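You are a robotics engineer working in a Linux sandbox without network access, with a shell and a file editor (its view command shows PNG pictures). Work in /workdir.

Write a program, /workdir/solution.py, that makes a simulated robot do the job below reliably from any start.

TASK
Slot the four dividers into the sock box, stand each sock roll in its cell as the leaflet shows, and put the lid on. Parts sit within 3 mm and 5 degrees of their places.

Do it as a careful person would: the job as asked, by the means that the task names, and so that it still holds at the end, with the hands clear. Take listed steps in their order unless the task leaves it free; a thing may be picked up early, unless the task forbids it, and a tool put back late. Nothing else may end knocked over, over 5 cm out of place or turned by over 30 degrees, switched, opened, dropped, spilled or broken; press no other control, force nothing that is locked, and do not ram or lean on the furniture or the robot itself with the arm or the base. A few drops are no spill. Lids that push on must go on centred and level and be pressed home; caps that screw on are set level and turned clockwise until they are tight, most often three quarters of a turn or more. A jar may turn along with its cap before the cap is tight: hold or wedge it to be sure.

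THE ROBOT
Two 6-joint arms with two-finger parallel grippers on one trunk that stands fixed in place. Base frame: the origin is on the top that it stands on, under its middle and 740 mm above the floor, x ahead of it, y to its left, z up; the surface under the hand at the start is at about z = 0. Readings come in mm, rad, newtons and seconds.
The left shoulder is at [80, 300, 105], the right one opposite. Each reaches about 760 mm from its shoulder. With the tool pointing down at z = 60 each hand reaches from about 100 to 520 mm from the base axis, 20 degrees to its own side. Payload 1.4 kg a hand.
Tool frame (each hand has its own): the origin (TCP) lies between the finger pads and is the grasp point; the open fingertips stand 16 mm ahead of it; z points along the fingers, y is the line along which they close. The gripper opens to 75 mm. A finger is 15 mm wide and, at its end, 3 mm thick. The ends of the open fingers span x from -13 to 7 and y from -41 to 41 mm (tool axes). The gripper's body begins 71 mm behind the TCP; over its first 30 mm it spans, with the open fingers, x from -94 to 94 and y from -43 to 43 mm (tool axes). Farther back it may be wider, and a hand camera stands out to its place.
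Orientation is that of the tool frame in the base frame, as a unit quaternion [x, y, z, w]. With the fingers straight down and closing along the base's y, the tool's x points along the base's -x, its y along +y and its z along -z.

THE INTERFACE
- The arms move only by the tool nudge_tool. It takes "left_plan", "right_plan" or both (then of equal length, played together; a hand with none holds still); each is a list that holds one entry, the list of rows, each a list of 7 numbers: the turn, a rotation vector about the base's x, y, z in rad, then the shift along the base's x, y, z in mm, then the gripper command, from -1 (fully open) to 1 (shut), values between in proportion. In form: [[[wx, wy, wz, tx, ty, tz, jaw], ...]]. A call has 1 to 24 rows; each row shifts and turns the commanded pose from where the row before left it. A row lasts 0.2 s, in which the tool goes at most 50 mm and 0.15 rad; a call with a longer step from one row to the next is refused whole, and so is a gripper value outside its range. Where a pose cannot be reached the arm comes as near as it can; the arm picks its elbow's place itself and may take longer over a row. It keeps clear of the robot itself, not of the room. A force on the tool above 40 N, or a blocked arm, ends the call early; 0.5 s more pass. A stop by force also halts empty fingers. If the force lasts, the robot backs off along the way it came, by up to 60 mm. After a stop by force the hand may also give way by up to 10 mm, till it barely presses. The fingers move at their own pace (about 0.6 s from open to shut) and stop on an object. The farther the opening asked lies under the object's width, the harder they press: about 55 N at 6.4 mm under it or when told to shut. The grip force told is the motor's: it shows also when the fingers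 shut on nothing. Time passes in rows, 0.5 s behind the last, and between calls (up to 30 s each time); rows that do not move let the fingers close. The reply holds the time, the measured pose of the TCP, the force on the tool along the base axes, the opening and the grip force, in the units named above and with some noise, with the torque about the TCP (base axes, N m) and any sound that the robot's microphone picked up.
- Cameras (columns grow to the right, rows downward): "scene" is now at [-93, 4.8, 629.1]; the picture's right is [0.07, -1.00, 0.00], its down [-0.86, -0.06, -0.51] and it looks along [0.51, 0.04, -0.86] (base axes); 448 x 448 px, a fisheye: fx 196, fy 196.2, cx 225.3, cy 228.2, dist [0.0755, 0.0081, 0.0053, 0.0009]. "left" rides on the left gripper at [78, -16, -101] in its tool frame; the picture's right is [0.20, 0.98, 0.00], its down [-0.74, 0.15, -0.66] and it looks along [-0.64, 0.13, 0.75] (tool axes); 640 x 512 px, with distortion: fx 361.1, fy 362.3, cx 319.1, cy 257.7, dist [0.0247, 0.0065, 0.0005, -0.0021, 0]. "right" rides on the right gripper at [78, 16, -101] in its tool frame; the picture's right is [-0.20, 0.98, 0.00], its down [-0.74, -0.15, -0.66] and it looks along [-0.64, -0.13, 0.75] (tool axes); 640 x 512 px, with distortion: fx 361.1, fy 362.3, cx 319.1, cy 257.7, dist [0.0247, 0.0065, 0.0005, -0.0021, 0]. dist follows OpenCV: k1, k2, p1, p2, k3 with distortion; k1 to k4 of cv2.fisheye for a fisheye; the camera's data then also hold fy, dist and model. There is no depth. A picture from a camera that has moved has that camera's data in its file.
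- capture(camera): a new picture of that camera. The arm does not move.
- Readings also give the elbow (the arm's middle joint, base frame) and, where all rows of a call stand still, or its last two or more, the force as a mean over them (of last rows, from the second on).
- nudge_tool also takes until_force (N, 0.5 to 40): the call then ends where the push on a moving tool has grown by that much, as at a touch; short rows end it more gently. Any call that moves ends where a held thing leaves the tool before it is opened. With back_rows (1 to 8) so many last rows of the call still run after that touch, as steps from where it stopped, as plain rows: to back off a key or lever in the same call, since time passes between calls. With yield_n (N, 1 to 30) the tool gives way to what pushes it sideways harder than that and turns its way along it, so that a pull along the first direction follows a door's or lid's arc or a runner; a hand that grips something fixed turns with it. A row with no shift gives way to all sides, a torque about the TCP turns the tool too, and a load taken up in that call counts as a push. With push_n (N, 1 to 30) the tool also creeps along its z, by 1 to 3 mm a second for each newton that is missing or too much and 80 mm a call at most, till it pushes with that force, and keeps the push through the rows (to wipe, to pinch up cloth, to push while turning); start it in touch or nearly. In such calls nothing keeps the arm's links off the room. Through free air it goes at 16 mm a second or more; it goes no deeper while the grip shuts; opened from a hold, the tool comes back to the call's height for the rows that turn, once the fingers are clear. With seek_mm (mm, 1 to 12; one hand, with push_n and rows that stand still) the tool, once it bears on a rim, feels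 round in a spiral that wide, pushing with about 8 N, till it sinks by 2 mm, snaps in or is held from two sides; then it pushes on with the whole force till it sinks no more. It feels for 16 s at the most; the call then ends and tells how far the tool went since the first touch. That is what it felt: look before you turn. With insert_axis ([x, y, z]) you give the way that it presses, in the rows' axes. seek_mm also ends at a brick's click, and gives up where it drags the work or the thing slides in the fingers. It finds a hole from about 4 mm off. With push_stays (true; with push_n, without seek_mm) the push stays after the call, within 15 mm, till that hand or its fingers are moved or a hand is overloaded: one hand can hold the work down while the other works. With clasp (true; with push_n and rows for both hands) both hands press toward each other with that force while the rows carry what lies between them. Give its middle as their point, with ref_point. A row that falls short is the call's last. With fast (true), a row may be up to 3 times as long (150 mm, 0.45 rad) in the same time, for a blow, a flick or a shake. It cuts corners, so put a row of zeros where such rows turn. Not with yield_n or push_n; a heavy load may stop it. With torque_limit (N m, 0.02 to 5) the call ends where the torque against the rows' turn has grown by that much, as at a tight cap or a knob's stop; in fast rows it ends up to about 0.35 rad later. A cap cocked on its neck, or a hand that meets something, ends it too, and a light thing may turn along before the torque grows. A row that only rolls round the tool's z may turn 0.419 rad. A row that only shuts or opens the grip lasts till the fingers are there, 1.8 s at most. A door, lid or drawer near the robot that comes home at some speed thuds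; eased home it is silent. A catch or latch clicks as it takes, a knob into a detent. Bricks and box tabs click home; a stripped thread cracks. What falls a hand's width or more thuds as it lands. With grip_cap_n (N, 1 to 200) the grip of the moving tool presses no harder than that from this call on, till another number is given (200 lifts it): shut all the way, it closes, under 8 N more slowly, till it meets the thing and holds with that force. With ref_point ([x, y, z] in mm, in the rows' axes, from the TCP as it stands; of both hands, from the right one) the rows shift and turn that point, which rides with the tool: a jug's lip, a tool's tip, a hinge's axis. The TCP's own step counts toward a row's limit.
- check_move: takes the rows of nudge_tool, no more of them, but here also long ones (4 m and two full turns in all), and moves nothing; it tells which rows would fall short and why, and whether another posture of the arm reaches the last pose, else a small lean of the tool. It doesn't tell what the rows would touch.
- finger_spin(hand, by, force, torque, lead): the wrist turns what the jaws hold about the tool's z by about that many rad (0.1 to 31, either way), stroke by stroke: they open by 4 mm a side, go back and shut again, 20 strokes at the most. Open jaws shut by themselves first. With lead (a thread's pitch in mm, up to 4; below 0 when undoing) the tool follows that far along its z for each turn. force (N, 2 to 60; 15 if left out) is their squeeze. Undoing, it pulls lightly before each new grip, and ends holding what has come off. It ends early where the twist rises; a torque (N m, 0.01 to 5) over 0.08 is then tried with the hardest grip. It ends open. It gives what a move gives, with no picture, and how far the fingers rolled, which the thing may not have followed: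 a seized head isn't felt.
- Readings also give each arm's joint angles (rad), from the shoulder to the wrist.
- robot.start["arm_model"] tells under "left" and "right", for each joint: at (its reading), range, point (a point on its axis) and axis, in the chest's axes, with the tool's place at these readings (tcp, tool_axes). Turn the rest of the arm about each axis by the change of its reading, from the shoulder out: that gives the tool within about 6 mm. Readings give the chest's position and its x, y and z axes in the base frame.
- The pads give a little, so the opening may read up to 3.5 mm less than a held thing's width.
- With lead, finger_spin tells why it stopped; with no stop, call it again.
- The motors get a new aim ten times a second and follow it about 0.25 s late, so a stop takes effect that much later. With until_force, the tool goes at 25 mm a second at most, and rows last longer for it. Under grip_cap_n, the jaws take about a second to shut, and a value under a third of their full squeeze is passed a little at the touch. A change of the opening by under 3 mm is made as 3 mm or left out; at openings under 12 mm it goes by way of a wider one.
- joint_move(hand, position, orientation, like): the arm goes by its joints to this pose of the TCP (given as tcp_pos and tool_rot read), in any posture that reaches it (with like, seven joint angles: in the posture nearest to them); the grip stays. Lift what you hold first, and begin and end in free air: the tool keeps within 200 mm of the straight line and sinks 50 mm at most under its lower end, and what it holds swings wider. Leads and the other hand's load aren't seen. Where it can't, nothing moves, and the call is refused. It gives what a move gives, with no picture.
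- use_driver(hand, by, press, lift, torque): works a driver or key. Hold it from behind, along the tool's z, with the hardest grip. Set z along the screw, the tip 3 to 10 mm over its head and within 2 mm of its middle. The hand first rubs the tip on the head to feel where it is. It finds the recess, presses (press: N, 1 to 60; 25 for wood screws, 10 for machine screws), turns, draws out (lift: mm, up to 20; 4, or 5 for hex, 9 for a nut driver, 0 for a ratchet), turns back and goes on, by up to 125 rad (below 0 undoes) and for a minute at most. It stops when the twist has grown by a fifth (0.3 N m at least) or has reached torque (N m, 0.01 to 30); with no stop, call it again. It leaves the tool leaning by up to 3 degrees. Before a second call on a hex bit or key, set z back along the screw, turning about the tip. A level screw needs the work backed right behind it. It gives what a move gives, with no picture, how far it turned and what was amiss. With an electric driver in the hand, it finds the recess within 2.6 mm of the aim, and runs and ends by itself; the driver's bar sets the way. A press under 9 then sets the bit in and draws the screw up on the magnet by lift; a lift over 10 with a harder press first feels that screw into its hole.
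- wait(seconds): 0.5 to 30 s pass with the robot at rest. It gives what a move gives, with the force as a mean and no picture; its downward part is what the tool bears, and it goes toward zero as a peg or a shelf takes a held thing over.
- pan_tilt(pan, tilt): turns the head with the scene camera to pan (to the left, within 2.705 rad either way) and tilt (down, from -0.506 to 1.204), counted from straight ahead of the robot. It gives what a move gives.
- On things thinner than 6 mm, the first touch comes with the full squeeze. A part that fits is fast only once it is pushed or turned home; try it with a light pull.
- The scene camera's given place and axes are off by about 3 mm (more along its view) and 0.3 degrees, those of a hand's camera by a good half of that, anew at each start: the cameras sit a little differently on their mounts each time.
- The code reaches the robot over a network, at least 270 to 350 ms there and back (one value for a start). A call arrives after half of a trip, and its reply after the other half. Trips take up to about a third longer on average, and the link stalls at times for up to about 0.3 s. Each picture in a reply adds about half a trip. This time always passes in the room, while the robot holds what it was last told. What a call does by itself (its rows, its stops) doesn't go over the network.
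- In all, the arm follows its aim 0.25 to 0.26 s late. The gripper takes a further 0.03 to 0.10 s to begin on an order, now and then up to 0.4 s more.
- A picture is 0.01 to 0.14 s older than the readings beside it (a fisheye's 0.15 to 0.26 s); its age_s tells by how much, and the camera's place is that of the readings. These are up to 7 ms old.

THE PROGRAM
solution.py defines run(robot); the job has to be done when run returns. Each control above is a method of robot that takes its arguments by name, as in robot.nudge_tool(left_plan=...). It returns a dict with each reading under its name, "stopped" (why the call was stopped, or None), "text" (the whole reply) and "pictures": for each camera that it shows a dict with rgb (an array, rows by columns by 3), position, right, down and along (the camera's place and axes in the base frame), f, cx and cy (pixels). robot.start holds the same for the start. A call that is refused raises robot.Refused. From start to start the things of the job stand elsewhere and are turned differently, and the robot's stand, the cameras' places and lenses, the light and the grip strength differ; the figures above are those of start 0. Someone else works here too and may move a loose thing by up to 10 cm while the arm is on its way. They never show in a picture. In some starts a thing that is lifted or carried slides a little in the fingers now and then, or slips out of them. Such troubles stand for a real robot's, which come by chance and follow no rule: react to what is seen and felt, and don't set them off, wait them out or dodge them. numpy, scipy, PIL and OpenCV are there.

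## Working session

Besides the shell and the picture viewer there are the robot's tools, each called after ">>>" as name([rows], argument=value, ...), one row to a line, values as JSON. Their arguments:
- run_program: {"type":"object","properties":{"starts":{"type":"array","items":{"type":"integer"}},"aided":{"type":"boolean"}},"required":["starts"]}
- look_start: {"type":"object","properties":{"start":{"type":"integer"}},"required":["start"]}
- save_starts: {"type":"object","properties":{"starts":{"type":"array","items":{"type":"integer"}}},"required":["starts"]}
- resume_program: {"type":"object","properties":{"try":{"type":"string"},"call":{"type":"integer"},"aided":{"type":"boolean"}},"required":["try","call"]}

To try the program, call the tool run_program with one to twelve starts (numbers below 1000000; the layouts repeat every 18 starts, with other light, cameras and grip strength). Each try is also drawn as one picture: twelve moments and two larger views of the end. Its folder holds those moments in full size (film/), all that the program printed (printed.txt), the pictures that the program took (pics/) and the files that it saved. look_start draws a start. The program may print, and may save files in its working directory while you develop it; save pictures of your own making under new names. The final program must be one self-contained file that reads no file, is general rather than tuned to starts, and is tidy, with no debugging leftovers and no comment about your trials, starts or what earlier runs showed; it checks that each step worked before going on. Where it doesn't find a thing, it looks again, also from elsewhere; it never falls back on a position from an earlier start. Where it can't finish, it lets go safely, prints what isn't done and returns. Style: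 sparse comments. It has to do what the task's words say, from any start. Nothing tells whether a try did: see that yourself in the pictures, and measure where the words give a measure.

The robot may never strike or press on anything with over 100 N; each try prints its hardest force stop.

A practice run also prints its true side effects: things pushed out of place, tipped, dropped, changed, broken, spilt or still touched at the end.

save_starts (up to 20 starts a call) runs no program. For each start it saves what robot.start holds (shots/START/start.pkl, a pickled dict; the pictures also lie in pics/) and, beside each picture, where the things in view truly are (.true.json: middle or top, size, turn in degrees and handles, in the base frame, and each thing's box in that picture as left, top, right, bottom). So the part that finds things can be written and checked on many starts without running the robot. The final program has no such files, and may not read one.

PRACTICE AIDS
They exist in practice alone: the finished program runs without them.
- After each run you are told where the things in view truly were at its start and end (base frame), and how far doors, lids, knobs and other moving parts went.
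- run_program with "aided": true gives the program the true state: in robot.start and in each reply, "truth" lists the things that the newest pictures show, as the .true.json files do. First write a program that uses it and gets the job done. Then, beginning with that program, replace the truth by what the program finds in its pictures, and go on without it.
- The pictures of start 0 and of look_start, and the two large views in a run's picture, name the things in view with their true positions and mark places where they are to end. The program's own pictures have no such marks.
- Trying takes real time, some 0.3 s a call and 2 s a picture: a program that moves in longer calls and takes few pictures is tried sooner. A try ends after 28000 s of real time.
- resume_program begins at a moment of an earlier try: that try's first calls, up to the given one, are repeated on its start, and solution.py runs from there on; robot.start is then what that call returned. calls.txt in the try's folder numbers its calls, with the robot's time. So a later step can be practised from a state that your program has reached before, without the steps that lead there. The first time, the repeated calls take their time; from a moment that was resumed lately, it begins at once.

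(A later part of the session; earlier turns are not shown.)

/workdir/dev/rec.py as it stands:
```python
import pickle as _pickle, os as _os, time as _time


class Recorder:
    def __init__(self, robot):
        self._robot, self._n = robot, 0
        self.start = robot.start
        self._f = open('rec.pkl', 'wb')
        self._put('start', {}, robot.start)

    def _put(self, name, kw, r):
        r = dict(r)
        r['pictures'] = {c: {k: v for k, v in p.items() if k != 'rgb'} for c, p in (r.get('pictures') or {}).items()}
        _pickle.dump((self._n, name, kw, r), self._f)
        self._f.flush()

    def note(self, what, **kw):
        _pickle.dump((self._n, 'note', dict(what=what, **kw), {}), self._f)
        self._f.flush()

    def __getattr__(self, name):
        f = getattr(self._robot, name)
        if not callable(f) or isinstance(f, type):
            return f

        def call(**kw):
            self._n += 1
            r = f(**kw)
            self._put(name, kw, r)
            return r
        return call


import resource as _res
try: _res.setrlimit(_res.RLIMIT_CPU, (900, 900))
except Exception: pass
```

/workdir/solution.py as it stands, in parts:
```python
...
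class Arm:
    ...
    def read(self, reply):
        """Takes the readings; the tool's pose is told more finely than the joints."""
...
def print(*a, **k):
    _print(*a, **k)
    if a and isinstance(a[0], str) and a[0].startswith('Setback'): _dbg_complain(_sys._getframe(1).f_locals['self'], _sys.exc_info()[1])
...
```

```bash
cd /workdir && echo "{}" > dev/opt.txt && cat src/[a-z]_*.py > solution.py && python3 -m py_compile solution.py && cp -r src old/src_059 && cp solution.py old/solution_059.py && python3 - <<'EOF'
import ast,re,collections
s=open('solution.py').read(); t=ast.parse(s)
names=collections.Counter(re.findall(r'[A-Za-z_]\w*',s))
defs=set()
for n in ast.walk(t):
    if isinstance(n,(ast.FunctionDef,ast.ClassDef)): defs.add(n.name)
    if isinstance(n,ast.Name) and isinstance(n.ctx,ast.Store): defs.add(n.id)
    if isinstance(n,ast.Attribute) and isinstance(n.ctx,ast.Store): defs.add(n.attr)
    if isinstance(n,ast.alias): defs.add(n.asname or n.name)
print('used once:',[d for d in defs if names[d]<2])
attr_load={n.attr for n in ast.walk(t) if isinstance(n,ast.Attribute) and isinstance(n.ctx,ast.Load)}
print('attrs never read:',{n.attr for n in ast.walk(t) if isinstance(n,ast.Attribute) and isinstance(n.ctx,ast.Store)}-attr_load)
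print(len(s.splitlines()),'lines; longest',max(map(len,s.splitlines())))
EOF
grep -n "open(\|truth\|pickle\|print(\|dbg\|import " solution.py; grep -n "#" solution.py | grep -v "# ----" | cut -c1-200
```

```text
used once: ['map_coordinates', '__str__', 'run']
attrs never read: {'uv', 'd'}
1846 lines; longest 167
2:from contextlib import suppress
4:import cv2
5:import numpy as np
6:from scipy.ndimage import map_coordinates, maximum_filter, uniform_filter1d
7:from scipy.optimize import linear_sum_assignment
8:from scipy.signal import fftconvolve
9:from scipy.spatial.transform import Rotation as Rot
1820:                print(f'Setback: {trouble}')
1846:    print('Not done: ' + ', '.join(undone) if undone else 'The box is filled and shut.')
15:# The product's measures. The box's x runs from its label to its back, a divider's x along it.
229:    # How far off may be: the joints' zeros, the tool's frame, the arm's foot, and each joint by its play.
232:    SAG = 0.0019 * DEG  # of the shoulder, for each mm that the wrist stands out
239:        self.held, self.hold = None, None  # the thing in the fingers, and its frame in the tool's
241:        self.barred = []  # joint angles that the robot would not go to
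319:        hand, links = parts(*self.kin.chain(q)[:2])  # the robot keeps clear of itself by its readings
575:WARM, LIGHT, RED, ANY = range(4)  # oak is the warmest thing in sight, walnut the reddest
665:# Tones of the socks, as View.tone measures them.
798:                ray, depth = p - view.T[:3, 3], 0.7 + 1.3 * colour[0]  # the lighter the sock, the deeper its groove shows
1005:PAD = frame([2, 0, -5])  # the tool's frame from the middle of its pads
1090:# A fallen divider's frames, but for its roll, where the left hand gives it to the right one and where it gets it back.
1372:            foot = T[2, 3] + part.half * abs(T[2, 0])  # of the higher end
1398:        if over_box:  # wood hardly shows against wood
1453:        for part in known:  # those that are not found again have been knocked over
1553:        arm.send([arm.aim] * 6)  # the fingertips stay pressed down while they close
1554:        if by_faces := arm.width < TALL / 2 and abs(part.T[2, 2]) > 0.25:  # a steep one is righted by the fingers
```

```bash
cd /workdir && grep -n "fit\.free\|fit\.uv\|fit\.d\b\|fit\.C\b\|\.good\|fit\.H\|fit\.pull\|fit\.edges" src/*.py | cut -c1-110; awk 'length>140 {print FILENAME":"FNR": "$0}' src/*.py
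```

```text
src/b_arm.py:330:            C = np.linalg.inv(fit.H + np.linalg.inv(spread(30, 300)))
src/b_arm.py:331:            self.learn(-A @ C @ fit.pull, A @ (C + spread(0.05, 0.2)) @ A.T)
src/b_arm.py:333:            fit.good = True
src/c_view.py:113:        self.T, self.C, self.hits, self.share, self.score, self.strain, self.good = T, C, 0,
src/d_find.py:283:                notches = sum(fit.hit[fit.edges[:, 10] == 1.5].sum() for fit in (a, b))
src/f_job.py:126:            if not arm.fix(view, box_edges, self.box).good and need_box:
src/b_arm.py:34: KEEP_OFF = [Solid(frame([-68, 0, 305], rot(-Y * 0.32)), [0, 0, 285], 32), block(frame([-4, 0, 0]), [41, 41], 80), post([-4, 0], 34, 112), post([0, 0], 57, 52)]
src/b_arm.py:57:     body = np.r_[np.c_[grid([-78, -52, -26, 0], [-30, 0, 30], [-86]), np.full(12, 17)], np.c_[grid([-90], [-40, 40], [-76, -96]), np.full(4, 6)]]
src/b_arm.py:278:                      vias(q, (start, start), (goal, start), (goal, goal)), vias(q, (start, start), (start, 0 * q), (goal, 0 * q), (goal, goal))]
src/b_arm.py:285:                 self.read(self.robot.joint_move(hand=self.name, position=self.sent[:3, 3].tolist(), like=self.reply[self.name + '_joint angles'],
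src/b_arm.py:297:             target = np.clip(rng.normal((start + goal) / 2, np.abs(start - goal) / 2 + 0.4), self.kin.low + [0.1, 0.1, 0.4, 0.1, 0.1, 0.1], self.kin.high - 0.1)
src/c_view.py:40:         return np.stack([x * s + 2 * k[2] * x * y + k[3] * (r2 + 2 * x * x), y * s + 2 * k[3] * x * y + k[2] * (r2 + 2 * y * y)], -1) * self.f + self.c
src/c_view.py:61:             area, P = cv2.intersectConvexConvex(cv2.convexHull(np.float32(P[:, :2] / P[:, 2:])), np.float32([[-1, -1], [1, -1], [1, 1], [-1, 1]]))
src/d_find.py:171:         inside, outside = np.concatenate([ring(r, z, 8) for r in (8, 17) for z in heights]), np.r_[ring(42, heights[0]), ring(42, heights[-1])]
src/d_find.py:184:     corners = np.array([[x - c, 0, TALL], [c - x, 0, TALL], [-x, 0, TALL - c], [-x, 0, c], [c - x, 0, 0], [x - c, 0, 0], [x, 0, c], [x, 0, TALL - c]])
src/d_find.py:212:         return np.concatenate([E[E[:, 9] == ANY]] + [edge(p + X * s, p + X * s + Z * 18, X * s, ANY, 3, 1.5) for p in notches + face for s in (2.2, -2.2)])
src/d_find.py:225:         lines = [np.linspace(u * a - t * b, u * a + t * b, 9) + Z * s * solid.half[2] for u, t, a, b in sides(solid.half[:2]) for s in (1, -1)]
src/e_things.py:65:         return [(cost, tool_at([0, 0, ROLL_H - depth], yaw, lean) @ PAD) for cost, depth in ((0, 15), (20, 6)) for yaw in np.arange(0, 360, 15) * DEG]
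src/f_job.py:135:         view.cover([block(self.box @ frame(Z * ROLL_H), BOX, RIM - ROLL_H), Solid(self.sheet @ frame(Z * 185), [0, SHEET[0] / 2, 115]), MAST[0]])
src/f_job.py:204:             cost[good] = np.where(gap > 0.5, 60 * np.exp(-gap / 4) + 40 * np.exp(-margin[good] / 0.12) + 3 * np.abs(q[good, 4:]).sum(1), np.inf)
src/f_job.py:214:                 costs = abs(lean) / 2 + self.vary(len(costs)) + costs + self.rate(arm, [part.T @ G for G in grasps], 15, solids, part.opening)
src/f_job.py:217:                     total = costs[[k for k, _ in pairs]] + self.rate(arm, [E @ grasps[k] for k, E in pairs], part.lift if final else 15, solids, part.width + 9)
src/f_job.py:250:             if np.linalg.norm((part.T - before)[:3, 3]) < 12 and self.rate(arm, [part.T @ G], 15, self.solids(arm, part), part.opening)[0] < np.inf:
src/f_job.py:519:         rolls, names = self.loose(Roll), [name for name in SOCKS if not any(part.seat is not None and part.name == name for part in self.parts)]
src/f_job.py:520:         cost = np.array([tone_gap(np.median(roll.tones, 0) + 0.1 * X, name) for roll in rolls for name in names]).reshape(len(rolls), len(names))
src/f_job.py:645:             views = [self.view(arm, apply(T, Z * 45), np.arctan2(*out[1::-1]) + turn * DEG, 365 + turn / 2 + 30 * ((self.setbacks - 1) % 3), 22) for turn in (-30, 30)]
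src/f_job.py:647:             guesses = [frame(T[:3, 3] + Z * z, rot(tip * tilt * DEG) @ T[:3, :3]) for z, tilt in [(0, 0), (20, 6), (45, 20), (RIM, 0), (RIM, 4)] * 12]
src/f_job.py:649:             return [b.T for a, b in sorted(pairs, key=lambda pair: -pair[0].hits - pair[1].hits) if min(a.share, b.share) > 0.6 and a.hits + b.hits > 200]
src/f_job.py:652:         views = [self.view(arm, level(T[:3, 3], 45), yaw + turn * DEG, 300 + turn / 2 + 25 * min(self.setbacks, 4), 22) for turn in (-30, 30)]
```

```bash
cd /workdir; ls; ls src old | head -80; wc -l src/*.py; cat mk.sh; cat dev/opt.txt; awk 'length>140 {print FILENAME": "FNR": "length}' src/*.py
```

```text
__pycache__
dev
mk.sh
old
pics
runs
shots
solution.py
src
start0
old:
fd_042_start125_057.pkl
fd_042_start125_078.pkl
fd_042_start125_178.pkl
fd_042_start125_272.pkl
fd_042_start125_283.pkl
fd_042_start125_294.pkl
fd_042_start125_305.pkl
fd_042_start126_054.pkl
fd_042_start126_150.pkl
fd_042_start126_279.pkl
fd_042_start127_056.pkl
fd_042_start127_152.pkl
fd_042_start127_251.pkl
fd_042_start128_055.pkl
fd_042_start128_156.pkl
fd_042_start128_250.pkl
fd_042_start128_337.pkl
fd_042_start130_044.pkl
fd_042_start130_076.pkl
fd_042_start130_178.pkl
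fd_042_start130_281.pkl
fd_042_start130_292.pkl
fd_042_start130_303.pkl
fd_042_start130_314.pkl
fd_043_start132_051.pkl
fd_043_start133_042.pkl
fd_043_start133_053.pkl
fd_043_start133_064.pkl
fd_043_start133_075.pkl
fd_043_start133_086.pkl
fd_043_start134_044.pkl
fd_043_start134_055.pkl
fd_043_start134_066.pkl
fd_043_start134_077.pkl
fd_043_start134_088.pkl
fd_043_start135_052.pkl
fd_043_start136_047.pkl
fd_044_start139_092.pkl
fd_044_start143_326.pkl
fd_046_start139_008.pkl
fd_046_start139_040.pkl
fd_046_start139_066.pkl
fd_046_start139_093.pkl
fd_047_start139_008.pkl
fd_047_start139_047.pkl
fd_047_start139_076.pkl
fd_047_start139_105.pkl
fd_048_start143_008.pkl
fd_048_start143_052.pkl
fd_050_start160_050.pkl
fd_050_start160_061.pkl
fd_050_start160_072.pkl
fd_050_start160_083.pkl
fd_050_start160_094.pkl
fd_050_start161_049.pkl
fd_050_start161_059.pkl
fd_050_start162_043.pkl
fd_050_start163_042.pkl
fd_050_start163_087.pkl
fd_050_start164_047.pkl
fd_050_start164_217.pkl
fd_050_start164_228.pkl
fd_050_start165_045.pkl
fd_050_start165_167.pkl
fd_050_start165_177.pkl
fd_050_start165_188.pkl
fd_050_start165_199.pkl
fd_050_start165_247.pkl
fd_050_start166_049.pkl
fd_050_start166_059.pkl
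fd_050_start166_069.pkl
fd_050_start166_118.pkl
fd_050_start166_254.pkl
fd_050_start166_265.pkl
fd_050_start168_047.pkl
fd_050_start168_165.pkl
solution_028.py
solution_059.py
src_020
  167 src/a_geom.py
  334 src/b_arm.py
  159 src/c_view.py
  340 src/d_find.py
   80 src/e_things.py
  750 src/f_job.py
   16 src/z_run.py
 1846 total
#!/bin/bash
cd /workdir; cat src/[a-y]_*.py dev/rec.py dev/dbg.py "$@" > solution.py; python3 -m py_compile solution.py
{}
src/b_arm.py: 34: 159
src/b_arm.py: 57: 145
src/b_arm.py: 278: 144
src/b_arm.py: 285: 145
src/b_arm.py: 297: 160
src/c_view.py: 40: 151
src/c_view.py: 61: 146
src/d_find.py: 171: 143
src/d_find.py: 184: 150
src/d_find.py: 212: 155
src/d_find.py: 225: 143
src/e_things.py: 65: 150
src/f_job.py: 135: 145
src/f_job.py: 204: 144
src/f_job.py: 214: 142
src/f_job.py: 217: 160
src/f_job.py: 250: 148
src/f_job.py: 519: 144
src/f_job.py: 520: 145
src/f_job.py: 645: 167
src/f_job.py: 647: 150
src/f_job.py: 649: 154
src/f_job.py: 652: 142
```

```bash
cd /workdir; cat src/a_geom.py src/b_arm.py
```

```text
"""Assembles the sock organiser: dividers, sock rolls, lid. Lengths are in mm, angles in rad."""
from contextlib import suppress

import cv2
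import numpy as np
from scipy.ndimage import map_coordinates, maximum_filter, uniform_filter1d
from scipy.optimize import linear_sum_assignment
from scipy.signal import fftconvolve
from scipy.spatial.transform import Rotation as Rot

DEG = np.pi / 180
X, Y, Z = np.eye(3)
DOWN = np.diag([-1.0, 1.0, -1.0])

# The product's measures. The box's x runs from its label to its back, a divider's x along it.
BOX, WALL, RIM, FLOOR = np.array([116.0, 137.0]), 7.0, 80.0, 6.0
PITCH = np.array([74.0, 88.0])
LENGTH, THICK, TALL, CHAMFER = {'long': 258.0, 'short': 216.0}, {'long': 4.0, 'short': 3.5}, 48.0, 3.0
ROLL_R, ROLL_H, SPIRAL = 24.0, 64.0, 8.4
LID_BAR, LID_TOP, LID_PLUG, KNOB_R, KNOB_TOP = 19.0, 11.0, 5.0, 14.0, 35.0
SHEET, SHEET_LEAN, PANEL = np.array([420.0, 297.0]), 28.5 * DEG, np.array([0, -151.3, 64.5])


class Trouble(Exception):
    """A step did not work out."""


# ---------------------------------------------------------------- geometry

def unit(v):
    v = np.asarray(v, float)
    return v / (np.linalg.norm(v, axis=-1, keepdims=True) + 1e-12)


def rot(v):
    return Rot.from_rotvec(v).as_matrix()


def rotvec(R):
    return Rot.from_matrix(R).as_rotvec()


def frame(p=(0, 0, 0), R=None):
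    T = np.eye(4)
    T[:3, 3] = p
    if R is not None:
        T[:3, :3] = R
    return T


def upright(p, yaw=0.0):
    return frame(p, rot(Z * yaw))


def yaw_of(T):
    return np.arctan2(T[1, 0], T[0, 0])


def wrap(a, period=2 * np.pi):
    return (a + period / 2) % period - period / 2


def inv(T):
    return frame(-T[:3, :3].T @ T[:3, 3], T[:3, :3].T)


def apply(T, P):
    return np.asarray(P, float) @ T[:3, :3].T + T[:3, 3]


def shifted(T, d):
    return frame(T[:3, 3] + d, T[:3, :3])


def twist(d):
    return frame(d[3:], rot(d[:3]))


def untwist(T):
    return np.r_[rotvec(T[:3, :3]), T[:3, 3]]


def adjoint(T):
    """Carries a twist from the frame T into the frame in which T is given."""
    A = np.kron(np.eye(2), T[:3, :3])
    A[3:, :3] = np.cross(T[:3, 3], T[:3, :3].T).T
    return A


def spread(turn, shift):
    """Covariance of a twist, from deviations in degrees and mm."""
    return np.diag(np.r_[np.ones(3) * turn * DEG, np.ones(3) * shift] ** 2)


def tool_at(p, yaw, lean=0.0):
    """Fingers down with the camera looking along yaw; lean tips them that way."""
    return frame(p, rot(Z * yaw) @ rot(-Y * lean) @ DOWN)


def grid(*axes):
    return np.stack(np.meshgrid(*axes, indexing='ij'), -1).reshape(-1, len(axes)).astype(float)


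def ring(radius, z, n=16):
    a = np.arange(n) * 2 * np.pi / n
    return np.c_[radius * np.cos(a), radius * np.sin(a), np.full(n, z)]


class Kinematics:
    JOINTS = [0, 1, 3, 4, 5, 6]

    def __init__(self, model, chest):
        self.home = np.array(model['at'])[self.JOINTS]
        self.low, self.high = np.array(model['range'])[self.JOINTS].T
        self.point = np.array(model['point'])[self.JOINTS] + chest
        self.axis = unit(np.array(model['axis'])[self.JOINTS])
        self.tool = frame(model['tcp'] + chest, Rot.from_matrix(np.array(model['tool_axes']).T).as_matrix())
        self.base = self.point[0] * [1, 1, 0]
        self.cross = np.array([np.cross(a, np.eye(3)).T for a in self.axis])

    def chain(self, q):
        """Tool frames, joint points and joint axes for rows of joint angles."""
        d = np.atleast_2d(q) - self.home
        T = np.tile(np.eye(4), (len(d), 1, 1))
        points, axes = [], []
        for j, K in enumerate(self.cross):
            points.append(T[:, :3, :3] @ self.point[j] + T[:, :3, 3])
            axes.append(T[:, :3, :3] @ self.axis[j])
            step = np.tile(np.eye(4), (len(d), 1, 1))
            step[:, :3, :3] += np.sin(d[:, j, None, None]) * K + (1 - np.cos(d[:, j, None, None])) * (K @ K)
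            step[:, :3, 3] = self.point[j] - step[:, :3, :3] @ self.point[j]
            T = T @ step
        return T @ self.tool, np.stack(points, 1), np.stack(axes, 1)

    def pose(self, q):
        return self.chain(q)[0][0]

    def jacobian(self, q):
        """Twist of the tool in its own frame for each joint."""
        T, P, A = (a[0] for a in self.chain(q))
        return np.c_[A @ T[:3, :3], np.cross(A, T[:3, 3] - P) @ T[:3, :3]].T

    def solve(self, goals):
        """Joint angles for each tool frame; NaN where there are none."""
        goals = np.asarray(goals).reshape(-1, 4, 4)
        wrist = goals[:, :3, :3] @ apply(inv(self.tool), self.point[5]) + goals[:, :3, 3] - self.base
        ahead = self.tool[:3, 3] - self.base
        q = np.tile(self.home, (len(goals), 1))
        q[:, 0] += self.axis[0, 2] * (np.arctan2(wrist[:, 1], wrist[:, 0]) - np.arctan2(ahead[1], ahead[0]))
        T, _, A = self.chain(q)
        q[:, 5] += np.arctan2((np.cross(T[:, :3, 1], goals[:, :3, 1]) * A[:, 5]).sum(1), (T[:, :3, 1] * goals[:, :3, 1]).sum(1))
        for _ in range(25):
            T, P, A = self.chain(q)
            e = np.c_[rotvec(goals[:, :3, :3] @ T[:, :3, :3].transpose(0, 2, 1)), (goals - T)[:, :3, 3] / 200]
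            if np.abs(e).max() < 2e-5:
                break
            J = np.concatenate([A, np.cross(A, T[:, None, :3, 3] - P) / 200], 2)
            dq = np.linalg.solve(J @ J.transpose(0, 2, 1) + 1e-3 * np.eye(6), J @ e[..., None])[..., 0]
            q += dq * np.minimum(1, 0.4 / (np.abs(dq).max(1, keepdims=True) + 1e-9))
        q[:, 5] = wrap(q[:, 5])
        q[np.abs(e).max(1) > 1e-3] = np.nan
        return q

    def margin(self, q):
        """Least angle to a joint's end or to the stretched elbow."""
        m = np.minimum(q - self.low - [0, 0, 0.3, 0, 0, 0], self.high - q).min(-1)
        return np.where(np.isnan(m), -9.0, m)


# ---------------------------------------------------------------- arms

LINK = 45.0


class Solid:
    """A block about the frame T, widened by a radius."""

    def __init__(self, T, half, radius=0.0):
        self.T, self.back, self.half, self.radius = T, inv(T), np.array(half, float), radius

    def hull(self):
        P = grid(*[[-1, 0, 1]] * 3) * self.half
        return apply(self.T, (P[:, None] + ring(self.radius, 0, 8)).reshape(-1, 3))

    def gap(self, P):
        d = np.abs(apply(self.back, P)) - self.half
        a, b, c = np.moveaxis(d, -1, 0)
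        flat = np.hypot(np.maximum(a, 0), np.maximum(b, 0)) + np.minimum(np.maximum(a, b), 0) - self.radius
        return np.hypot(np.maximum(flat, 0), np.maximum(c, 0)) + np.minimum(np.maximum(flat, c), 0)


def block(T, half, height, radius=0.0):
    return Solid(T @ frame(Z * height / 2), [*half, height / 2], radius)


def post(p, radius, height):
    return block(frame([p[0], p[1], 0]), [0, 0], height, radius)


MAST = [Solid(frame([-83, 0, 305], rot(-Y * 0.32)), [17, 15, 270]), block(frame(), [36, 36], 70), post([0, 0], 52, 40)]
KEEP_OFF = [Solid(frame([-68, 0, 305], rot(-Y * 0.32)), [0, 0, 285], 32), block(frame([-4, 0, 0]), [41, 41], 80), post([-4, 0], 34, 112), post([0, 0], 57, 52)]


def link_points(P):
    """Points along the links, from the wrist to the shoulder."""
    return np.stack([P[:, 5], P[:, 4]] + [P[:, j] + s * (P[:, j - 1] - P[:, j]) for j in (3, 2) for s in np.arange(5) / 5] + [P[:, 1]], 1)


def hand_hulls(width):
    """Convex parts of the hand that its camera sees, in the tool frame."""
    tip = [[9, 0, 17], [9, 3, 17], [-5, 0, 17], [-5, 3, 17]]
    knee = [[9, 0, -13], [9, 8, -13], [-26, 0, -10], [-26, 8, -13]]
    root = [[10, 28, -52], [10, 28, -72], [10, 0, -72], [-62, 0, -62], [-62, 28, -62]]
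    parts = [(np.array(P) + [0, width / 2, 0]) * [1, s, 1] for s in (1, -1) for P in (tip + knee, knee + root)]
    return parts + [grid([-60, 10], np.array([-38, 28]) + width / 2, [-63, -75]), grid([-90, 8], [-46, 46], [-70, -85])]


def hand_balls(width, side):
    """Rows of x, y, z and radius that fill the hand, in the tool frame."""
    finger = np.array([[6.5, 1.5, 14.5, 1.5], [-2.5, 1.5, 14.5, 1.5], [5.5, 2.5, 2, 2.5], [-11, 2.5, 2, 2.5], [4, 3.8, -12, 3.8],
                       [-9, 3.8, -12, 3.8], [-22, 3.8, -12, 3.8], [1, 7, -26, 7], [-15, 7, -26, 7], [-30, 7, -28, 7],
                       [-2, 12, -45, 12], [-22, 12, -45, 12], [-42, 12, -48, 12], [-4, 14, -62, 14], [-48, 14, -62, 14]])
    finger[:, 1] += width / 2
    body = np.r_[np.c_[grid([-78, -52, -26, 0], [-30, 0, 30], [-86]), np.full(12, 17)], np.c_[grid([-90], [-40, 40], [-76, -96]), np.full(4, 6)]]
    return np.r_[finger, finger * [1, -1, 1, 1], body, [[78, -16 * side, -101, 22], [45, -10 * side, -112, 16]]]


class Arm:
    # How far off may be: the joints' zeros, the tool's frame, the arm's foot, and each joint by its play.
    ERRORS = np.r_[np.array([0.5, 0.2, 0.5, 2, 2, 2, 0.3, 0.3, 0.3]) * DEG, 2, 2, 2, np.array([0.3, 1, 0.1]) * DEG, 7, 7, 2,
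                   np.array([0.13, 0.13, 0.08, 0.16, 0.2, 0.1]) * DEG]
    SAG = 0.0019 * DEG  # of the shoulder, for each mm that the wrist stands out

    def __init__(self, robot, name, chest):
        self.robot, self.name, self.side = robot, name, 1 if name == 'left' else -1
        self.kin = Kinematics(robot.start['arm_model'][name], chest)
        self.read(robot.start)
        self.aim, self.sent, self.opening, self.adrift, self.calibrated = self.q, self.kin.pose(self.q), 75.0, False, False
        self.held, self.hold = None, None  # the thing in the fingers, and its frame in the tool's
        self.stand = [post(self.kin.base, 61, 120), block(frame(self.kin.base - Y * 50 * self.side), [45, 61], 48)]
        self.barred = []  # joint angles that the robot would not go to
        self.lag = np.array([[-2, -2, -4, -6, -7, -9], [2, 4, 2, 8, 7, 9]]) / 1000
        self.mount = inv(self.told) @ View(robot.start['pictures'][name]).T
        self.bias, self.doubt, self.seen_at = np.zeros(24), np.diag(self.ERRORS ** 2), self.q
        self.raised = self.kin.solve([tool_at(self.kin.base + [r, 0, z], 0, lean * DEG) for r, z, lean in
                                      ((270, 195, 15), (350, 215, 28), (200, 190, 10), (300, 260, 40), (430, 230, 40))])

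    def read(self, reply):
        """Takes the readings; the tool's pose is told more finely than the joints."""
        name = self.name
        q = np.array(reply[name + '_joint angles'])[Kinematics.JOINTS]
        self.told = frame(reply[name + '_tcp_pos'], Rot.from_quat(reply[name + '_tool_rot']).as_matrix())
        weight = np.array([1000, 1000, 1000, 8, 8, 8])
        J = self.kin.jacobian(q) * weight[:, None]
        self.q = q + np.linalg.solve(J.T @ J + 800 ** 2 * np.eye(6), J.T @ (weight * untwist(inv(self.kin.pose(q)) @ self.told)))
        self.reply, self.width, self.force = reply, reply[name + '_width'], np.array(reply[name + '_wrist_force'])

    def offset(self, q):
        wrist = self.kin.chain(np.nan_to_num(q))[1][:, 5] - self.kin.base
        return self.bias[:6] + self.bias[18:] + np.outer(self.SAG * np.hypot(wrist[:, 0], wrist[:, 1]), np.eye(6)[1])

    def foot(self):
        return frame(self.kin.base) @ twist(self.bias[12:18]) @ frame(-self.kin.base)

    def chain(self, q):
        """True tool frames and joint points, as far as the camera has shown them."""
        T, P, _ = self.kin.chain(q + self.offset(q))
        return self.foot() @ T @ twist(self.bias[6:12]), apply(self.foot(), P)

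    def pose(self, q=None):
        return self.chain(self.q if q is None else q)[0][0]

    def solve(self, goals):
        q = self.kin.solve(inv(self.foot()) @ np.asarray(goals) @ inv(twist(self.bias[6:12])))
        return q - self.offset(q - self.offset(q))

    def effect(self):
        """Twist of the camera for each error."""
        J = self.kin.jacobian(self.q)
        return adjoint(inv(self.mount)) @ np.c_[J, np.eye(6), adjoint(inv(self.pose()) @ frame(self.kin.base)), J]

    def camera(self):
        """The camera's frame and its covariance; the joints' play is known only near where it was last seen."""
        keep = np.r_[np.ones(18), np.full(6, np.exp(-np.linalg.norm(self.q - self.seen_at) / 0.5 - 0.05))]
        self.bias, self.seen_at = self.bias * keep, self.q
        self.doubt = self.doubt * np.outer(keep, keep) + np.diag((1 - keep ** 2) * self.ERRORS ** 2)
        return self.pose() @ self.mount, self.effect() @ self.doubt @ self.effect().T

    def learn(self, error, C):
        """Takes in by what twist the camera was seen to be off."""
        H = self.effect()
        gain = self.doubt @ H.T @ np.linalg.inv(H @ self.doubt @ H.T + C)
        self.bias = self.bias + gain @ error
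        self.doubt = self.doubt - gain @ H @ self.doubt

    def forget(self, T, C):
        """Allows for the frame T, which the arm goes by, to be off by the covariance C."""
        A = adjoint(shifted(T, -self.kin.base))
        self.doubt[12:18, 12:18] += A @ C @ A.T
        self.calibrated = False

    def centre(self, y):
        """Moves the tool's frame sideways to where the pads were seen to meet."""
        self.bias[10] += y
        self.mount, self.hold = shifted(self.mount, -Y * y), shifted(self.hold, -Y * y)

    def gaps(self, q, solids, width=None):
        """For rows of joint angles: the least gap of arm and load to the robot or the solids, and the height of hand and load."""
        def parts(T, P):
            return np.einsum('nij,kj->nki', T[:, :3, :3], balls[:, :3]) + T[:, None, :3, 3], link_points(P)

        def least(solids, hand, links, pad=0.0):
            points, radii = np.concatenate([hand, links], 1), np.r_[balls[:, 3] + pad, np.full(links.shape[1], LINK)]
            return [(solid.gap(points) - radii).min(1) for solid in solids]

        q, balls = np.nan_to_num(q), hand_balls(self.opening if width is None else width, self.side)
        if self.held:
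            balls = np.r_[balls, np.c_[apply(self.hold, self.held.balls[:, :3]), self.held.balls[:, 3]]]
        hand, links = parts(*self.kin.chain(q)[:2])  # the robot keeps clear of itself by its readings
        own = np.linalg.norm(hand[:, :, None] - links[:, None, -6:], axis=3).min(2) - LINK - 3
        gaps = [(own - balls[:, 3]).min(1)] + least(self.stand, hand, links[:, :0]) + least(KEEP_OFF, hand, links)
        gaps += [150 * (np.linalg.norm(q - at, axis=1) - 0.15) for at in self.barred]
        hand, links = parts(*self.chain(q))
        gaps += [links[..., 2].min(1) - LINK] + least(solids, hand, links[:, :-1], 0.1 * np.maximum(-40 - balls[:, 2], 0))
        return np.c_[np.min(gaps, 0), (hand[..., 2] - balls[:, 3]).min(1)]

    def body(self):
        """The arm as solids."""
        T, P = self.chain(self.q)
        links = [Solid(frame(p), [0, 0, LINK], LINK) for p in link_points(P)[0]]
        return links + self.stand + [Solid(T[0] @ frame([0, 0, -55]), [100, 60, 75])]

    def send(self, aims):
        """Plays a row for each of the aimed joint angles. The robot rounds rows, so what is cut off goes into the next."""
        rows = []
        for T in self.kin.chain(aims)[0]:
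            turn, shift = rotvec(T[:3, :3] @ self.sent[:3, :3].T).round(4), (T - self.sent)[:3, 3].round(1)
            self.sent = frame(self.sent[:3, 3] + shift, rot(turn) @ self.sent[:3, :3])
            rows.append([*turn.tolist(), *shift.tolist(), float(1 - self.opening / 37.5)])
        self.aim = aims[-1]
        for i in range(0, len(rows), 24):
            self.read(self.robot.nudge_tool(**{self.name + '_plan': [rows[i:i + 24]]}))
            if short := 'out of reach' in self.reply['text']:
                self.barred.append(aims[min(np.linalg.norm(aims - self.q, axis=1).argmin() + 1, len(aims) - 1)])
            if self.reply['stopped'] or short:
                self.aim, self.sent, self.adrift = self.q, self.kin.pose(self.q), True
                raise Trouble(f"{self.name} arm stopped: {self.reply['stopped'] or 'out of reach'}")
            if self.dropped():
                raise Trouble(f'the {self.held} has left the fingers')

    def dropped(self):
        return self.held and self.width < self.held.width / 2 - 0.5

    def steps(self, a, b, pace):
        """Joint angles from a to b, so close that the tool goes about pace mm from one to the next."""
        T = self.kin.chain(np.linspace(a, b, 9))[0]
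        way = np.linalg.norm(np.diff(T[:, :3, 3], axis=0), axis=1).max()
        turn = np.linalg.norm(rotvec(T[1:, :3, :3] @ T[:-1, :3, :3].transpose(0, 2, 1)), axis=1).max()
        return np.linspace(a, b, 1 + max(1, int(np.ceil(8 * max(way, 310 * turn) / pace))))[1:]

    def follow(self, path, pace=40.0, learn=0.2):
        """Follows joint angles, aiming past each by what friction holds the joint back."""
        aims, at, way = [self.aim], self.q, np.zeros(6)
        for q in path:
            go = np.abs(q - at) > 0.0007
            way = np.where(go, np.sign(q - at), way)
            aims += list(self.steps(aims[-1], np.where(go, q - np.where(way > 0, *self.lag), aims[-1]), pace))
            at = np.where(go, q, at)
        ease = [aims[-1] + (aims[-2] - aims[-1]) * s for s in (0.4, 0.1, 0, 0)]
        self.send(aims[1:-1] + ease)
        miss = np.clip(self.q - self.aim - np.where(way > 0, *self.lag), -0.006, 0.006) * (way != 0)
        self.lag += learn * miss * np.array([np.where(way > 0, 1, 0.3), np.where(way > 0, 0.3, 1)])

    def glide(self, goal, pace=15.0, learn=0.2):
        """Goes straight to a pose."""
        T = self.pose()
        d = untwist(inv(T) @ goal)
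        n = int(max(np.linalg.norm(d[3:]), 310 * np.linalg.norm(d[:3])) / pace * 1.1) + 1
        path = self.solve([T @ twist(d * (k + 1) / n) for k in range(n)])
        if self.kin.margin(path).min() < -0.01:
            raise Trouble(f'{self.name} arm cannot reach')
        self.follow(path, min(2 * pace + 6, 42), learn)

    def sink(self, goal, heights, give, learn=0.0):
        """Goes down to a pose by steps, till something holds it back by more than give; returns the height that is left."""
        left = heights[0]
        for height in heights:
            height = max(height, left - give - 1.5)
            self.glide(shifted(goal, Z * height), 3, learn)
            left = (self.pose() - goal)[2, 3]
            if left > height + give or self.force[2] > 25:
                break
        return left

    def settle(self, goal, point=(0, 0, 0), near=0.7, turn=0.006, tries=5):
        """Creeps to a pose; the big joints make up, at the point, for steps that are too fine for the wrist."""
        for _ in range(tries):
            e = untwist(inv(self.pose()) @ goal)
            off = e[3:] + np.cross(e[:3], point)
            if np.linalg.norm(off) < near and np.linalg.norm(e[:3]) < turn:
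                break
            J = self.kin.jacobian(self.q)
            dq = np.linalg.solve(J, e)
            dq[3:] *= np.abs(dq[3:]) > 0.6 * turn
            J = J[3:] + np.cross(J[:3].T, point).T
            dq[:3] = np.linalg.solve(J[:, :3], off - J[:, 3:] @ dq[3:])
            self.follow([self.q + np.clip(dq, -0.1, 0.1)], 8, 0.4)

    def way_up(self, T, height, back=0.0):
        """Joint angles that rise from a pose; they tip the tool and draw it in no more than the reach asks for."""
        radial = (T[:3, 3] - self.kin.base) * [1, 1, 0]
        out, behind, draw = unit(radial), unit(np.cross(Z, T[:3, 1])), np.clip(0.75 * (np.linalg.norm(radial) - 250), -75, 150)
        for tip in sorted(np.arange(-21, 31, 3) * DEG, key=abs):
            q = self.solve([frame(T[:3, 3] + Z * height * s + (behind * back - out * tip * draw) * s ** 2,
                                  rot(np.cross(out, Z) * tip * s ** 2) @ T[:3, :3]) for s in np.linspace(0, 1, 7)])
            if self.kin.margin(q).min() > 0.02:
                return q
        raise Trouble(f'{self.name} arm cannot reach')

    def rise(self, height=95.0):
        """Goes up till hand and load are that high."""
        missing = height - self.gaps([self.q], [])[0, 1]
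        if missing > 3:
            self.follow(self.way_up(self.pose(), missing)[1:], 20)

    def travel(self, goal, solids):
        """Goes to joint angles above the rolls, by way of raised poses or a random search where the straight way is blocked."""
        start, known = self.q, {}
        ends = self.gaps([start, goal], solids) - 2

        def free(a, b, gain=45):
            if (key := (a.tobytes(), b.tobytes(), gain)) not in known:
                q = self.steps(a, b, 10)
                need = np.minimum(*(end + np.outer(np.linalg.norm(q - at, axis=1), [gain, 45]) for end, at in zip(ends, (start, goal))))
                known[key] = (self.gaps(q, solids) >= np.minimum(need, [15, 15 + ROLL_H])).all()
            return known[key]

        def vias(raised, *ends):
            return [np.r_[a[0], raised[1:5], b[5]] for a, b in ends]

        middle, ways = (start + goal) / 2, [[]]
        for q in self.raised:
            ways += [vias(q, (a, a)) for a in (middle, start, goal)]
            ways += [vias(q, (start, start), (goal, goal)), vias(q, (start, start), (start, goal), (goal, goal)),
                     vias(q, (start, start), (goal, start), (goal, goal)), vias(q, (start, start), (start, 0 * q), (goal, 0 * q), (goal, goal))]
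            ways += [vias(q, (start, start)) + vias(p, (goal, goal)) for p in self.raised]
        ways = sorted(([start, *way, goal] for way in ways), key=lambda way: np.linalg.norm(np.diff(way, axis=0), axis=1).sum())
        way = next((way[1:] for way in ways if all(free(a, b) for a, b in zip(way, way[1:]))), None)
        self.follow(way or self.search(start, goal, lambda a, b: free(a, b, 8)))
        if self.adrift:
            with suppress(self.robot.Refused):
                self.read(self.robot.joint_move(hand=self.name, position=self.sent[:3, 3].tolist(), like=self.reply[self.name + '_joint angles'],
                                                orientation=Rot.from_matrix(self.sent[:3, :3]).as_quat().tolist()))
                self.adrift = False

    def search(self, start, goal, free):
        """A way between joint angles: trees of free steps grow from both ends till they meet."""
        def nearest(tree, q):
            return min(tree, key=lambda way: np.linalg.norm(way[-1] - q))

        trees, rng = ([[start]], [[goal]]), np.random.default_rng(0)
        steep = max(-0.6, *self.chain(np.array([start, goal]))[0][:, 2, 2] + 0.2)
        for k in range(3000):
            target = np.clip(rng.normal((start + goal) / 2, np.abs(start - goal) / 2 + 0.4), self.kin.low + [0.1, 0.1, 0.4, 0.1, 0.1, 0.1], self.kin.high - 0.1)
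            way = nearest(trees[k % 2], target)
            q = way[-1] + unit(target - way[-1]) * min(0.35, np.linalg.norm(target - way[-1]))
            if self.pose(q)[2, 2] < steep and free(way[-1], q):
                trees[k % 2].append(way + [q])
                other = nearest(trees[1 - k % 2], q)
                if free(q, other[-1]):
                    way, short = (way + [q] + other[::-1])[::-1 if k % 2 else 1], []
                    while len(way) > 1:
                        way = way[next((i for i in range(len(way) - 1, 1, -1) if free(way[0], way[i])), 1):]
                        short.append(way[0])
                    return short
        raise Trouble(f'no free way for the {self.name} arm')

    def grip(self, opening):
        """The fingers shake the arm toward its aim, so the aim is first brought to where it stands."""
        self.send([self.q - self.lag.mean(0)] * 2)
        self.opening = opening
        self.send([self.aim] * 3)

    def look(self, picture, table):
        view = View(picture, table)
        view.T, view.C = self.camera()
        for P in hand_hulls(self.width):
            view.hide(apply(inv(self.mount), P), 6)
        return view

    def fix(self, view, model, T):
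        """Corrects the arm's pose and the view's by a thing that stands at T."""
        A = adjoint(inv(view.T) @ T)
        back = np.linalg.inv(A)
        fit = Fit(view, model, T, back @ view.C @ back.T + spread(0.15, 0.7), 50 if view.C[2, 2] > DEG ** 2 / 4 else 25)
        if fit.hits >= 25 and fit.share > 0.55 and fit.strain < 45:
            C = np.linalg.inv(fit.H + np.linalg.inv(spread(30, 300)))
            self.learn(-A @ C @ fit.pull, A @ (C + spread(0.05, 0.2)) @ A.T)
            view.T, view.C = self.pose() @ self.mount, self.effect() @ self.doubt @ self.effect().T
            fit.good = True
        return fit
```

```bash
cd /workdir; grep -n "map_coordinates" src/*.py; cat src/c_view.py; diff <(cat src/[a-z]_*.py) solution.py && echo same
```

```text
src/a_geom.py:6:from scipy.ndimage import map_coordinates, maximum_filter, uniform_filter1d


# ---------------------------------------------------------------- pictures

class View:
    """A picture with its lens; T is the camera's frame."""

    def __init__(self, picture, table=100.0):
        self.rgb = cv2.GaussianBlur(np.asarray(picture['rgb'], np.float32), (0, 0), 0.6) + 4
        self.size = np.array(self.rgb.shape[1::-1])
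        self.f, self.c = np.array([picture['f'], picture.get('fy', picture['f'])]), np.array([picture['cx'], picture['cy']])
        self.k = np.r_[picture.get('dist', []), np.zeros(5)]
        self.fisheye = picture.get('model') == 'fisheye'
        self.T = frame(picture['position'], Rot.from_matrix(np.array([picture[a] for a in ('right', 'down', 'along')]).T).as_matrix())
        self.free = np.ones(self.rgb.shape[:2], np.uint8)
        self.balance(table)

    def balance(self, table):
        """Measures colours against the table's: tone holds the logs of brightness, red to green and blue to green."""
        r, g, b = np.moveaxis(self.rgb / np.float32(table), -1, 0)
        self.light = (r + g + 0.5 * b) / 2.5
        self.channels = np.stack([r - b, self.light, 4 * r - 5.8 * g + 1.8 * b], -1)
        self.tone = np.log(np.stack([np.cbrt(r * g * b), r / g, b / g], -1))
        warm = self.tone[..., 1] - self.tone[..., 2]
        self.wood = np.clip((warm - 0.25) / 0.25, 0, 1) * (self.tone[..., 1] < 0.75 * warm) * (self.tone[..., 1] > 0.1)

    def pixels(self, P):
        """Pixels of points in the camera's frame."""
        x, y, z = np.moveaxis(P, -1, 0)
        k = self.k
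        if self.fisheye:
            r = np.hypot(x, y) + 1e-9
            t = np.minimum(np.arctan2(r, z), 1.5)
            s = t * np.polyval([*k[3::-1], 1], t * t) / r
            return np.stack([x * s, y * s], -1) * self.f + self.c
        z = np.maximum(z, 0.3 * np.hypot(x, y) + 1e-6)
        x, y = x / z, y / z
        r2 = x * x + y * y
        s = np.polyval([k[4], k[1], k[0], 1], np.minimum(r2, 2))
        return np.stack([x * s + 2 * k[2] * x * y + k[3] * (r2 + 2 * x * x), y * s + 2 * k[3] * x * y + k[2] * (r2 + 2 * y * y)], -1) * self.f + self.c

    def project(self, P):
        return self.pixels(apply(inv(self.T), P))

    def at(self, image, uv):
        flat = uv.reshape(-1, uv.shape[-2], 2).astype(np.float32)
        return cv2.remap(image, flat, None, cv2.INTER_LINEAR).reshape(uv.shape[:-1] + image.shape[2:])

    def sample(self, image, P):
        """An image's values at points of the room, and whether these are in sight."""
        uv = self.project(P)
        return self.at(image, uv), self.at(self.free, uv) > 0

    def hide(self, P, pad=3):
        """Marks the outline of points in the camera's frame as covered."""
        if not self.fisheye:
            a, b = P[P[:, 2] > 5, None], P[P[:, 2] <= 5]
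            P = np.r_[a[:, 0], (a + (b - a) * (a[..., 2:] - 5) / (a[..., 2:] - b[:, 2:])).reshape(-1, 3)]
            if not len(P):
                return
            area, P = cv2.intersectConvexConvex(cv2.convexHull(np.float32(P[:, :2] / P[:, 2:])), np.float32([[-1, -1], [1, -1], [1, 1], [-1, 1]]))
            if area <= 0:
                return
            P = np.c_[P[:, 0], np.ones(len(P))]
        hull = cv2.convexHull(self.pixels(P).round().astype(np.int32))
        cv2.fillConvexPoly(self.free, hull, 0)
        cv2.polylines(self.free, [hull], True, 0, 2 * pad + 1)

    def cover(self, solids, pad=1):
        for solid in solids:
            self.hide(apply(inv(self.T), solid.hull()), pad)


WARM, LIGHT, RED, ANY = range(4)  # oak is the warmest thing in sight, walnut the reddest


def edge(a, b, side, channel, step=5.0, weight=1.0):
    """Rows of point, tangent, the side on which the channel is higher, that channel and a weight."""
    a, b = np.asarray(a, float), np.asarray(b, float)
    n = max(1, round(np.linalg.norm(b - a) / step))
    return np.c_[a + np.outer((np.arange(n) + 0.5) / n, b - a), np.tile([*unit(b - a), *side, channel, weight], (n, 1))]


def sides(half):
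    """Outward normal, tangent, distance and half length of a rectangle's sides."""
    return [(s * u, t, a, b) for u, t, (a, b) in ((X, Y, half), (Y, X, half[::-1])) for s in (1, -1)]


def profiles(view, E, T, reach):
    """Contrast across each edge point in sight, and how its pixel moves across the edge with a twist of T."""
    P = apply(T, E[:, :3])
    uv = view.pixels(P)
    keep = (P[:, 2] > 20) & (uv > 3).all(1) & (uv < view.size - 4).all(1)
    E, P, uv = E[keep], P[keep], uv[keep]
    if not len(E):
        return E, uv, np.zeros((0, 2 * reach + 1)), np.zeros(0, bool), np.zeros((0, 6))
    t = unit(view.pixels(P + E[:, 3:6] @ T[:3, :3].T) - uv)
    n = t @ [[0, 1], [-1, 0]]
    n *= np.where(((view.pixels(P + E[:, 6:9] @ T[:3, :3].T) - uv) * n).sum(1) < 0, -1, 1)[:, None]
    across = uv[:, None] + np.arange(-reach - 1, reach + 2)[:, None] * n[:, None]
    value = sum(view.at(view.channels, across + s * t[:, None]) for s in (-2, 0, 2)) / 3
    g = (value[:, 2:] - value[:, :-2]) / (uniform_filter1d(value[..., 1], 9, axis=1)[:, 1:-1, None] + 0.1)
    g = np.choose(E[:, 9:10].astype(int), [*np.moveaxis(g, 2, 0), np.linalg.norm(g[..., :2], axis=2)])
    free = view.at(view.free, across[:, 1:-1]) > 0
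    J = np.stack([((view.pixels(apply(T @ twist(d), E[:, :3])) - uv) * n).sum(1) / d.sum() for d in np.diag([1e-4] * 3 + [0.02] * 3)], 1)
    return E, uv, g * free, free.all(1), J


class Fit:
    """Fits a model's edges, from the frame T with the covariance C; model(eye) lists the edges seen from eye."""

    def __init__(self, view, model, T, C, search=50):
        self.T, self.C, self.hits, self.share, self.score, self.strain, self.good = T, C, 0, 0.0, 0, 0.0, False
        start, prior, d = inv(view.T) @ T, np.linalg.inv(C), np.zeros(6)

        def look(reach):
            T = start @ twist(d)
            return profiles(view, model(inv(T)[:3, 3]), T, reach)

        if search:
            E, _, g, _, J = look(search)
            if len(E) < 8:
                return
            rng, S, strength = np.random.default_rng(0), 1.5 * C, np.tanh(np.maximum(g, 0) / 0.1).astype(np.float32)
            for blur in np.geomspace(max(search / 8, 1.5), 1, 8):
                soft = cv2.GaussianBlur(strength, (0, 1), blur) * np.sqrt(blur) * E[:, 10:11]
                D = rng.multivariate_normal(d, S, 1200, method='cholesky')
                k = np.clip((D @ J.T).round().astype(int) + search, 0, 2 * search)
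                best = D[np.argsort(0.5 * ((D @ prior) * D).sum(1) - soft[np.arange(len(E)), k].sum(1))[:60]]
                d, S = best[:20].mean(0), 1.3 * np.cov(best.T) + 1e-4 * C
        for reach in (2, 2, 2) if view.fisheye else (6, 4, 3, 3, 2):
            E, uv, g, free, J = look(reach + 1)
            if free.sum() < 8:
                return
            k = 1 + np.argmax(g[:, 1:-1] * np.exp(-0.25 * np.linspace(-1, 1, 2 * reach + 1) ** 2), 1)
            a, b, c = (g[np.arange(len(g)), k + i] for i in (-1, 0, 1))
            good = free & (b > 0.025) & (b >= np.maximum(a, c))
            off = k - reach - 1 + np.clip(0.5 * (a - c) / np.minimum(a - 2 * b + c, -1e-6), -0.5, 0.5)
            step = np.zeros(6)
            for _ in range(6):
                w = good * E[:, 10] * np.minimum(b / 0.1, 1) ** 2 / (1 + ((off - J @ step) / (0.3 * reach)) ** 2) ** 2 / 0.8 ** 2
                H = J.T @ (J * w[:, None])
                step = np.linalg.solve(H + prior, J.T @ (w * off) - prior @ d)
            d = untwist(twist(d) @ twist(step))
        self.edges, self.uv, self.free, self.hit = E, uv, free, good & (np.abs(off - J @ step) < 1)
        self.T, self.C, self.d, self.H = T @ twist(d), np.linalg.inv(H + prior), d, H
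        self.pull, self.strain = (H + prior) @ d, d @ prior @ d
        self.hits, self.share, self.score = self.hit.sum(), self.hit.sum() / free.sum(), 2 * self.hit.sum() - free.sum()


def fit_twice(views, model, T, C, search=50):
    """A fit in each of two views, each begun from the other."""
    second = Fit(views[1], model, Fit(views[0], model, T, C, search).T, C / 4, 20)
    return Fit(views[0], model, second.T, C / 9, 10), second


def fit_along(view, model, T, C):
    """The best of several fits that begin at T and beside it, along its x."""
    return max((Fit(view, model, T @ frame(X * d), C, 40) for d in (0, -14, 14, -28, 28)), key=lambda fit: fit.score)
same
```

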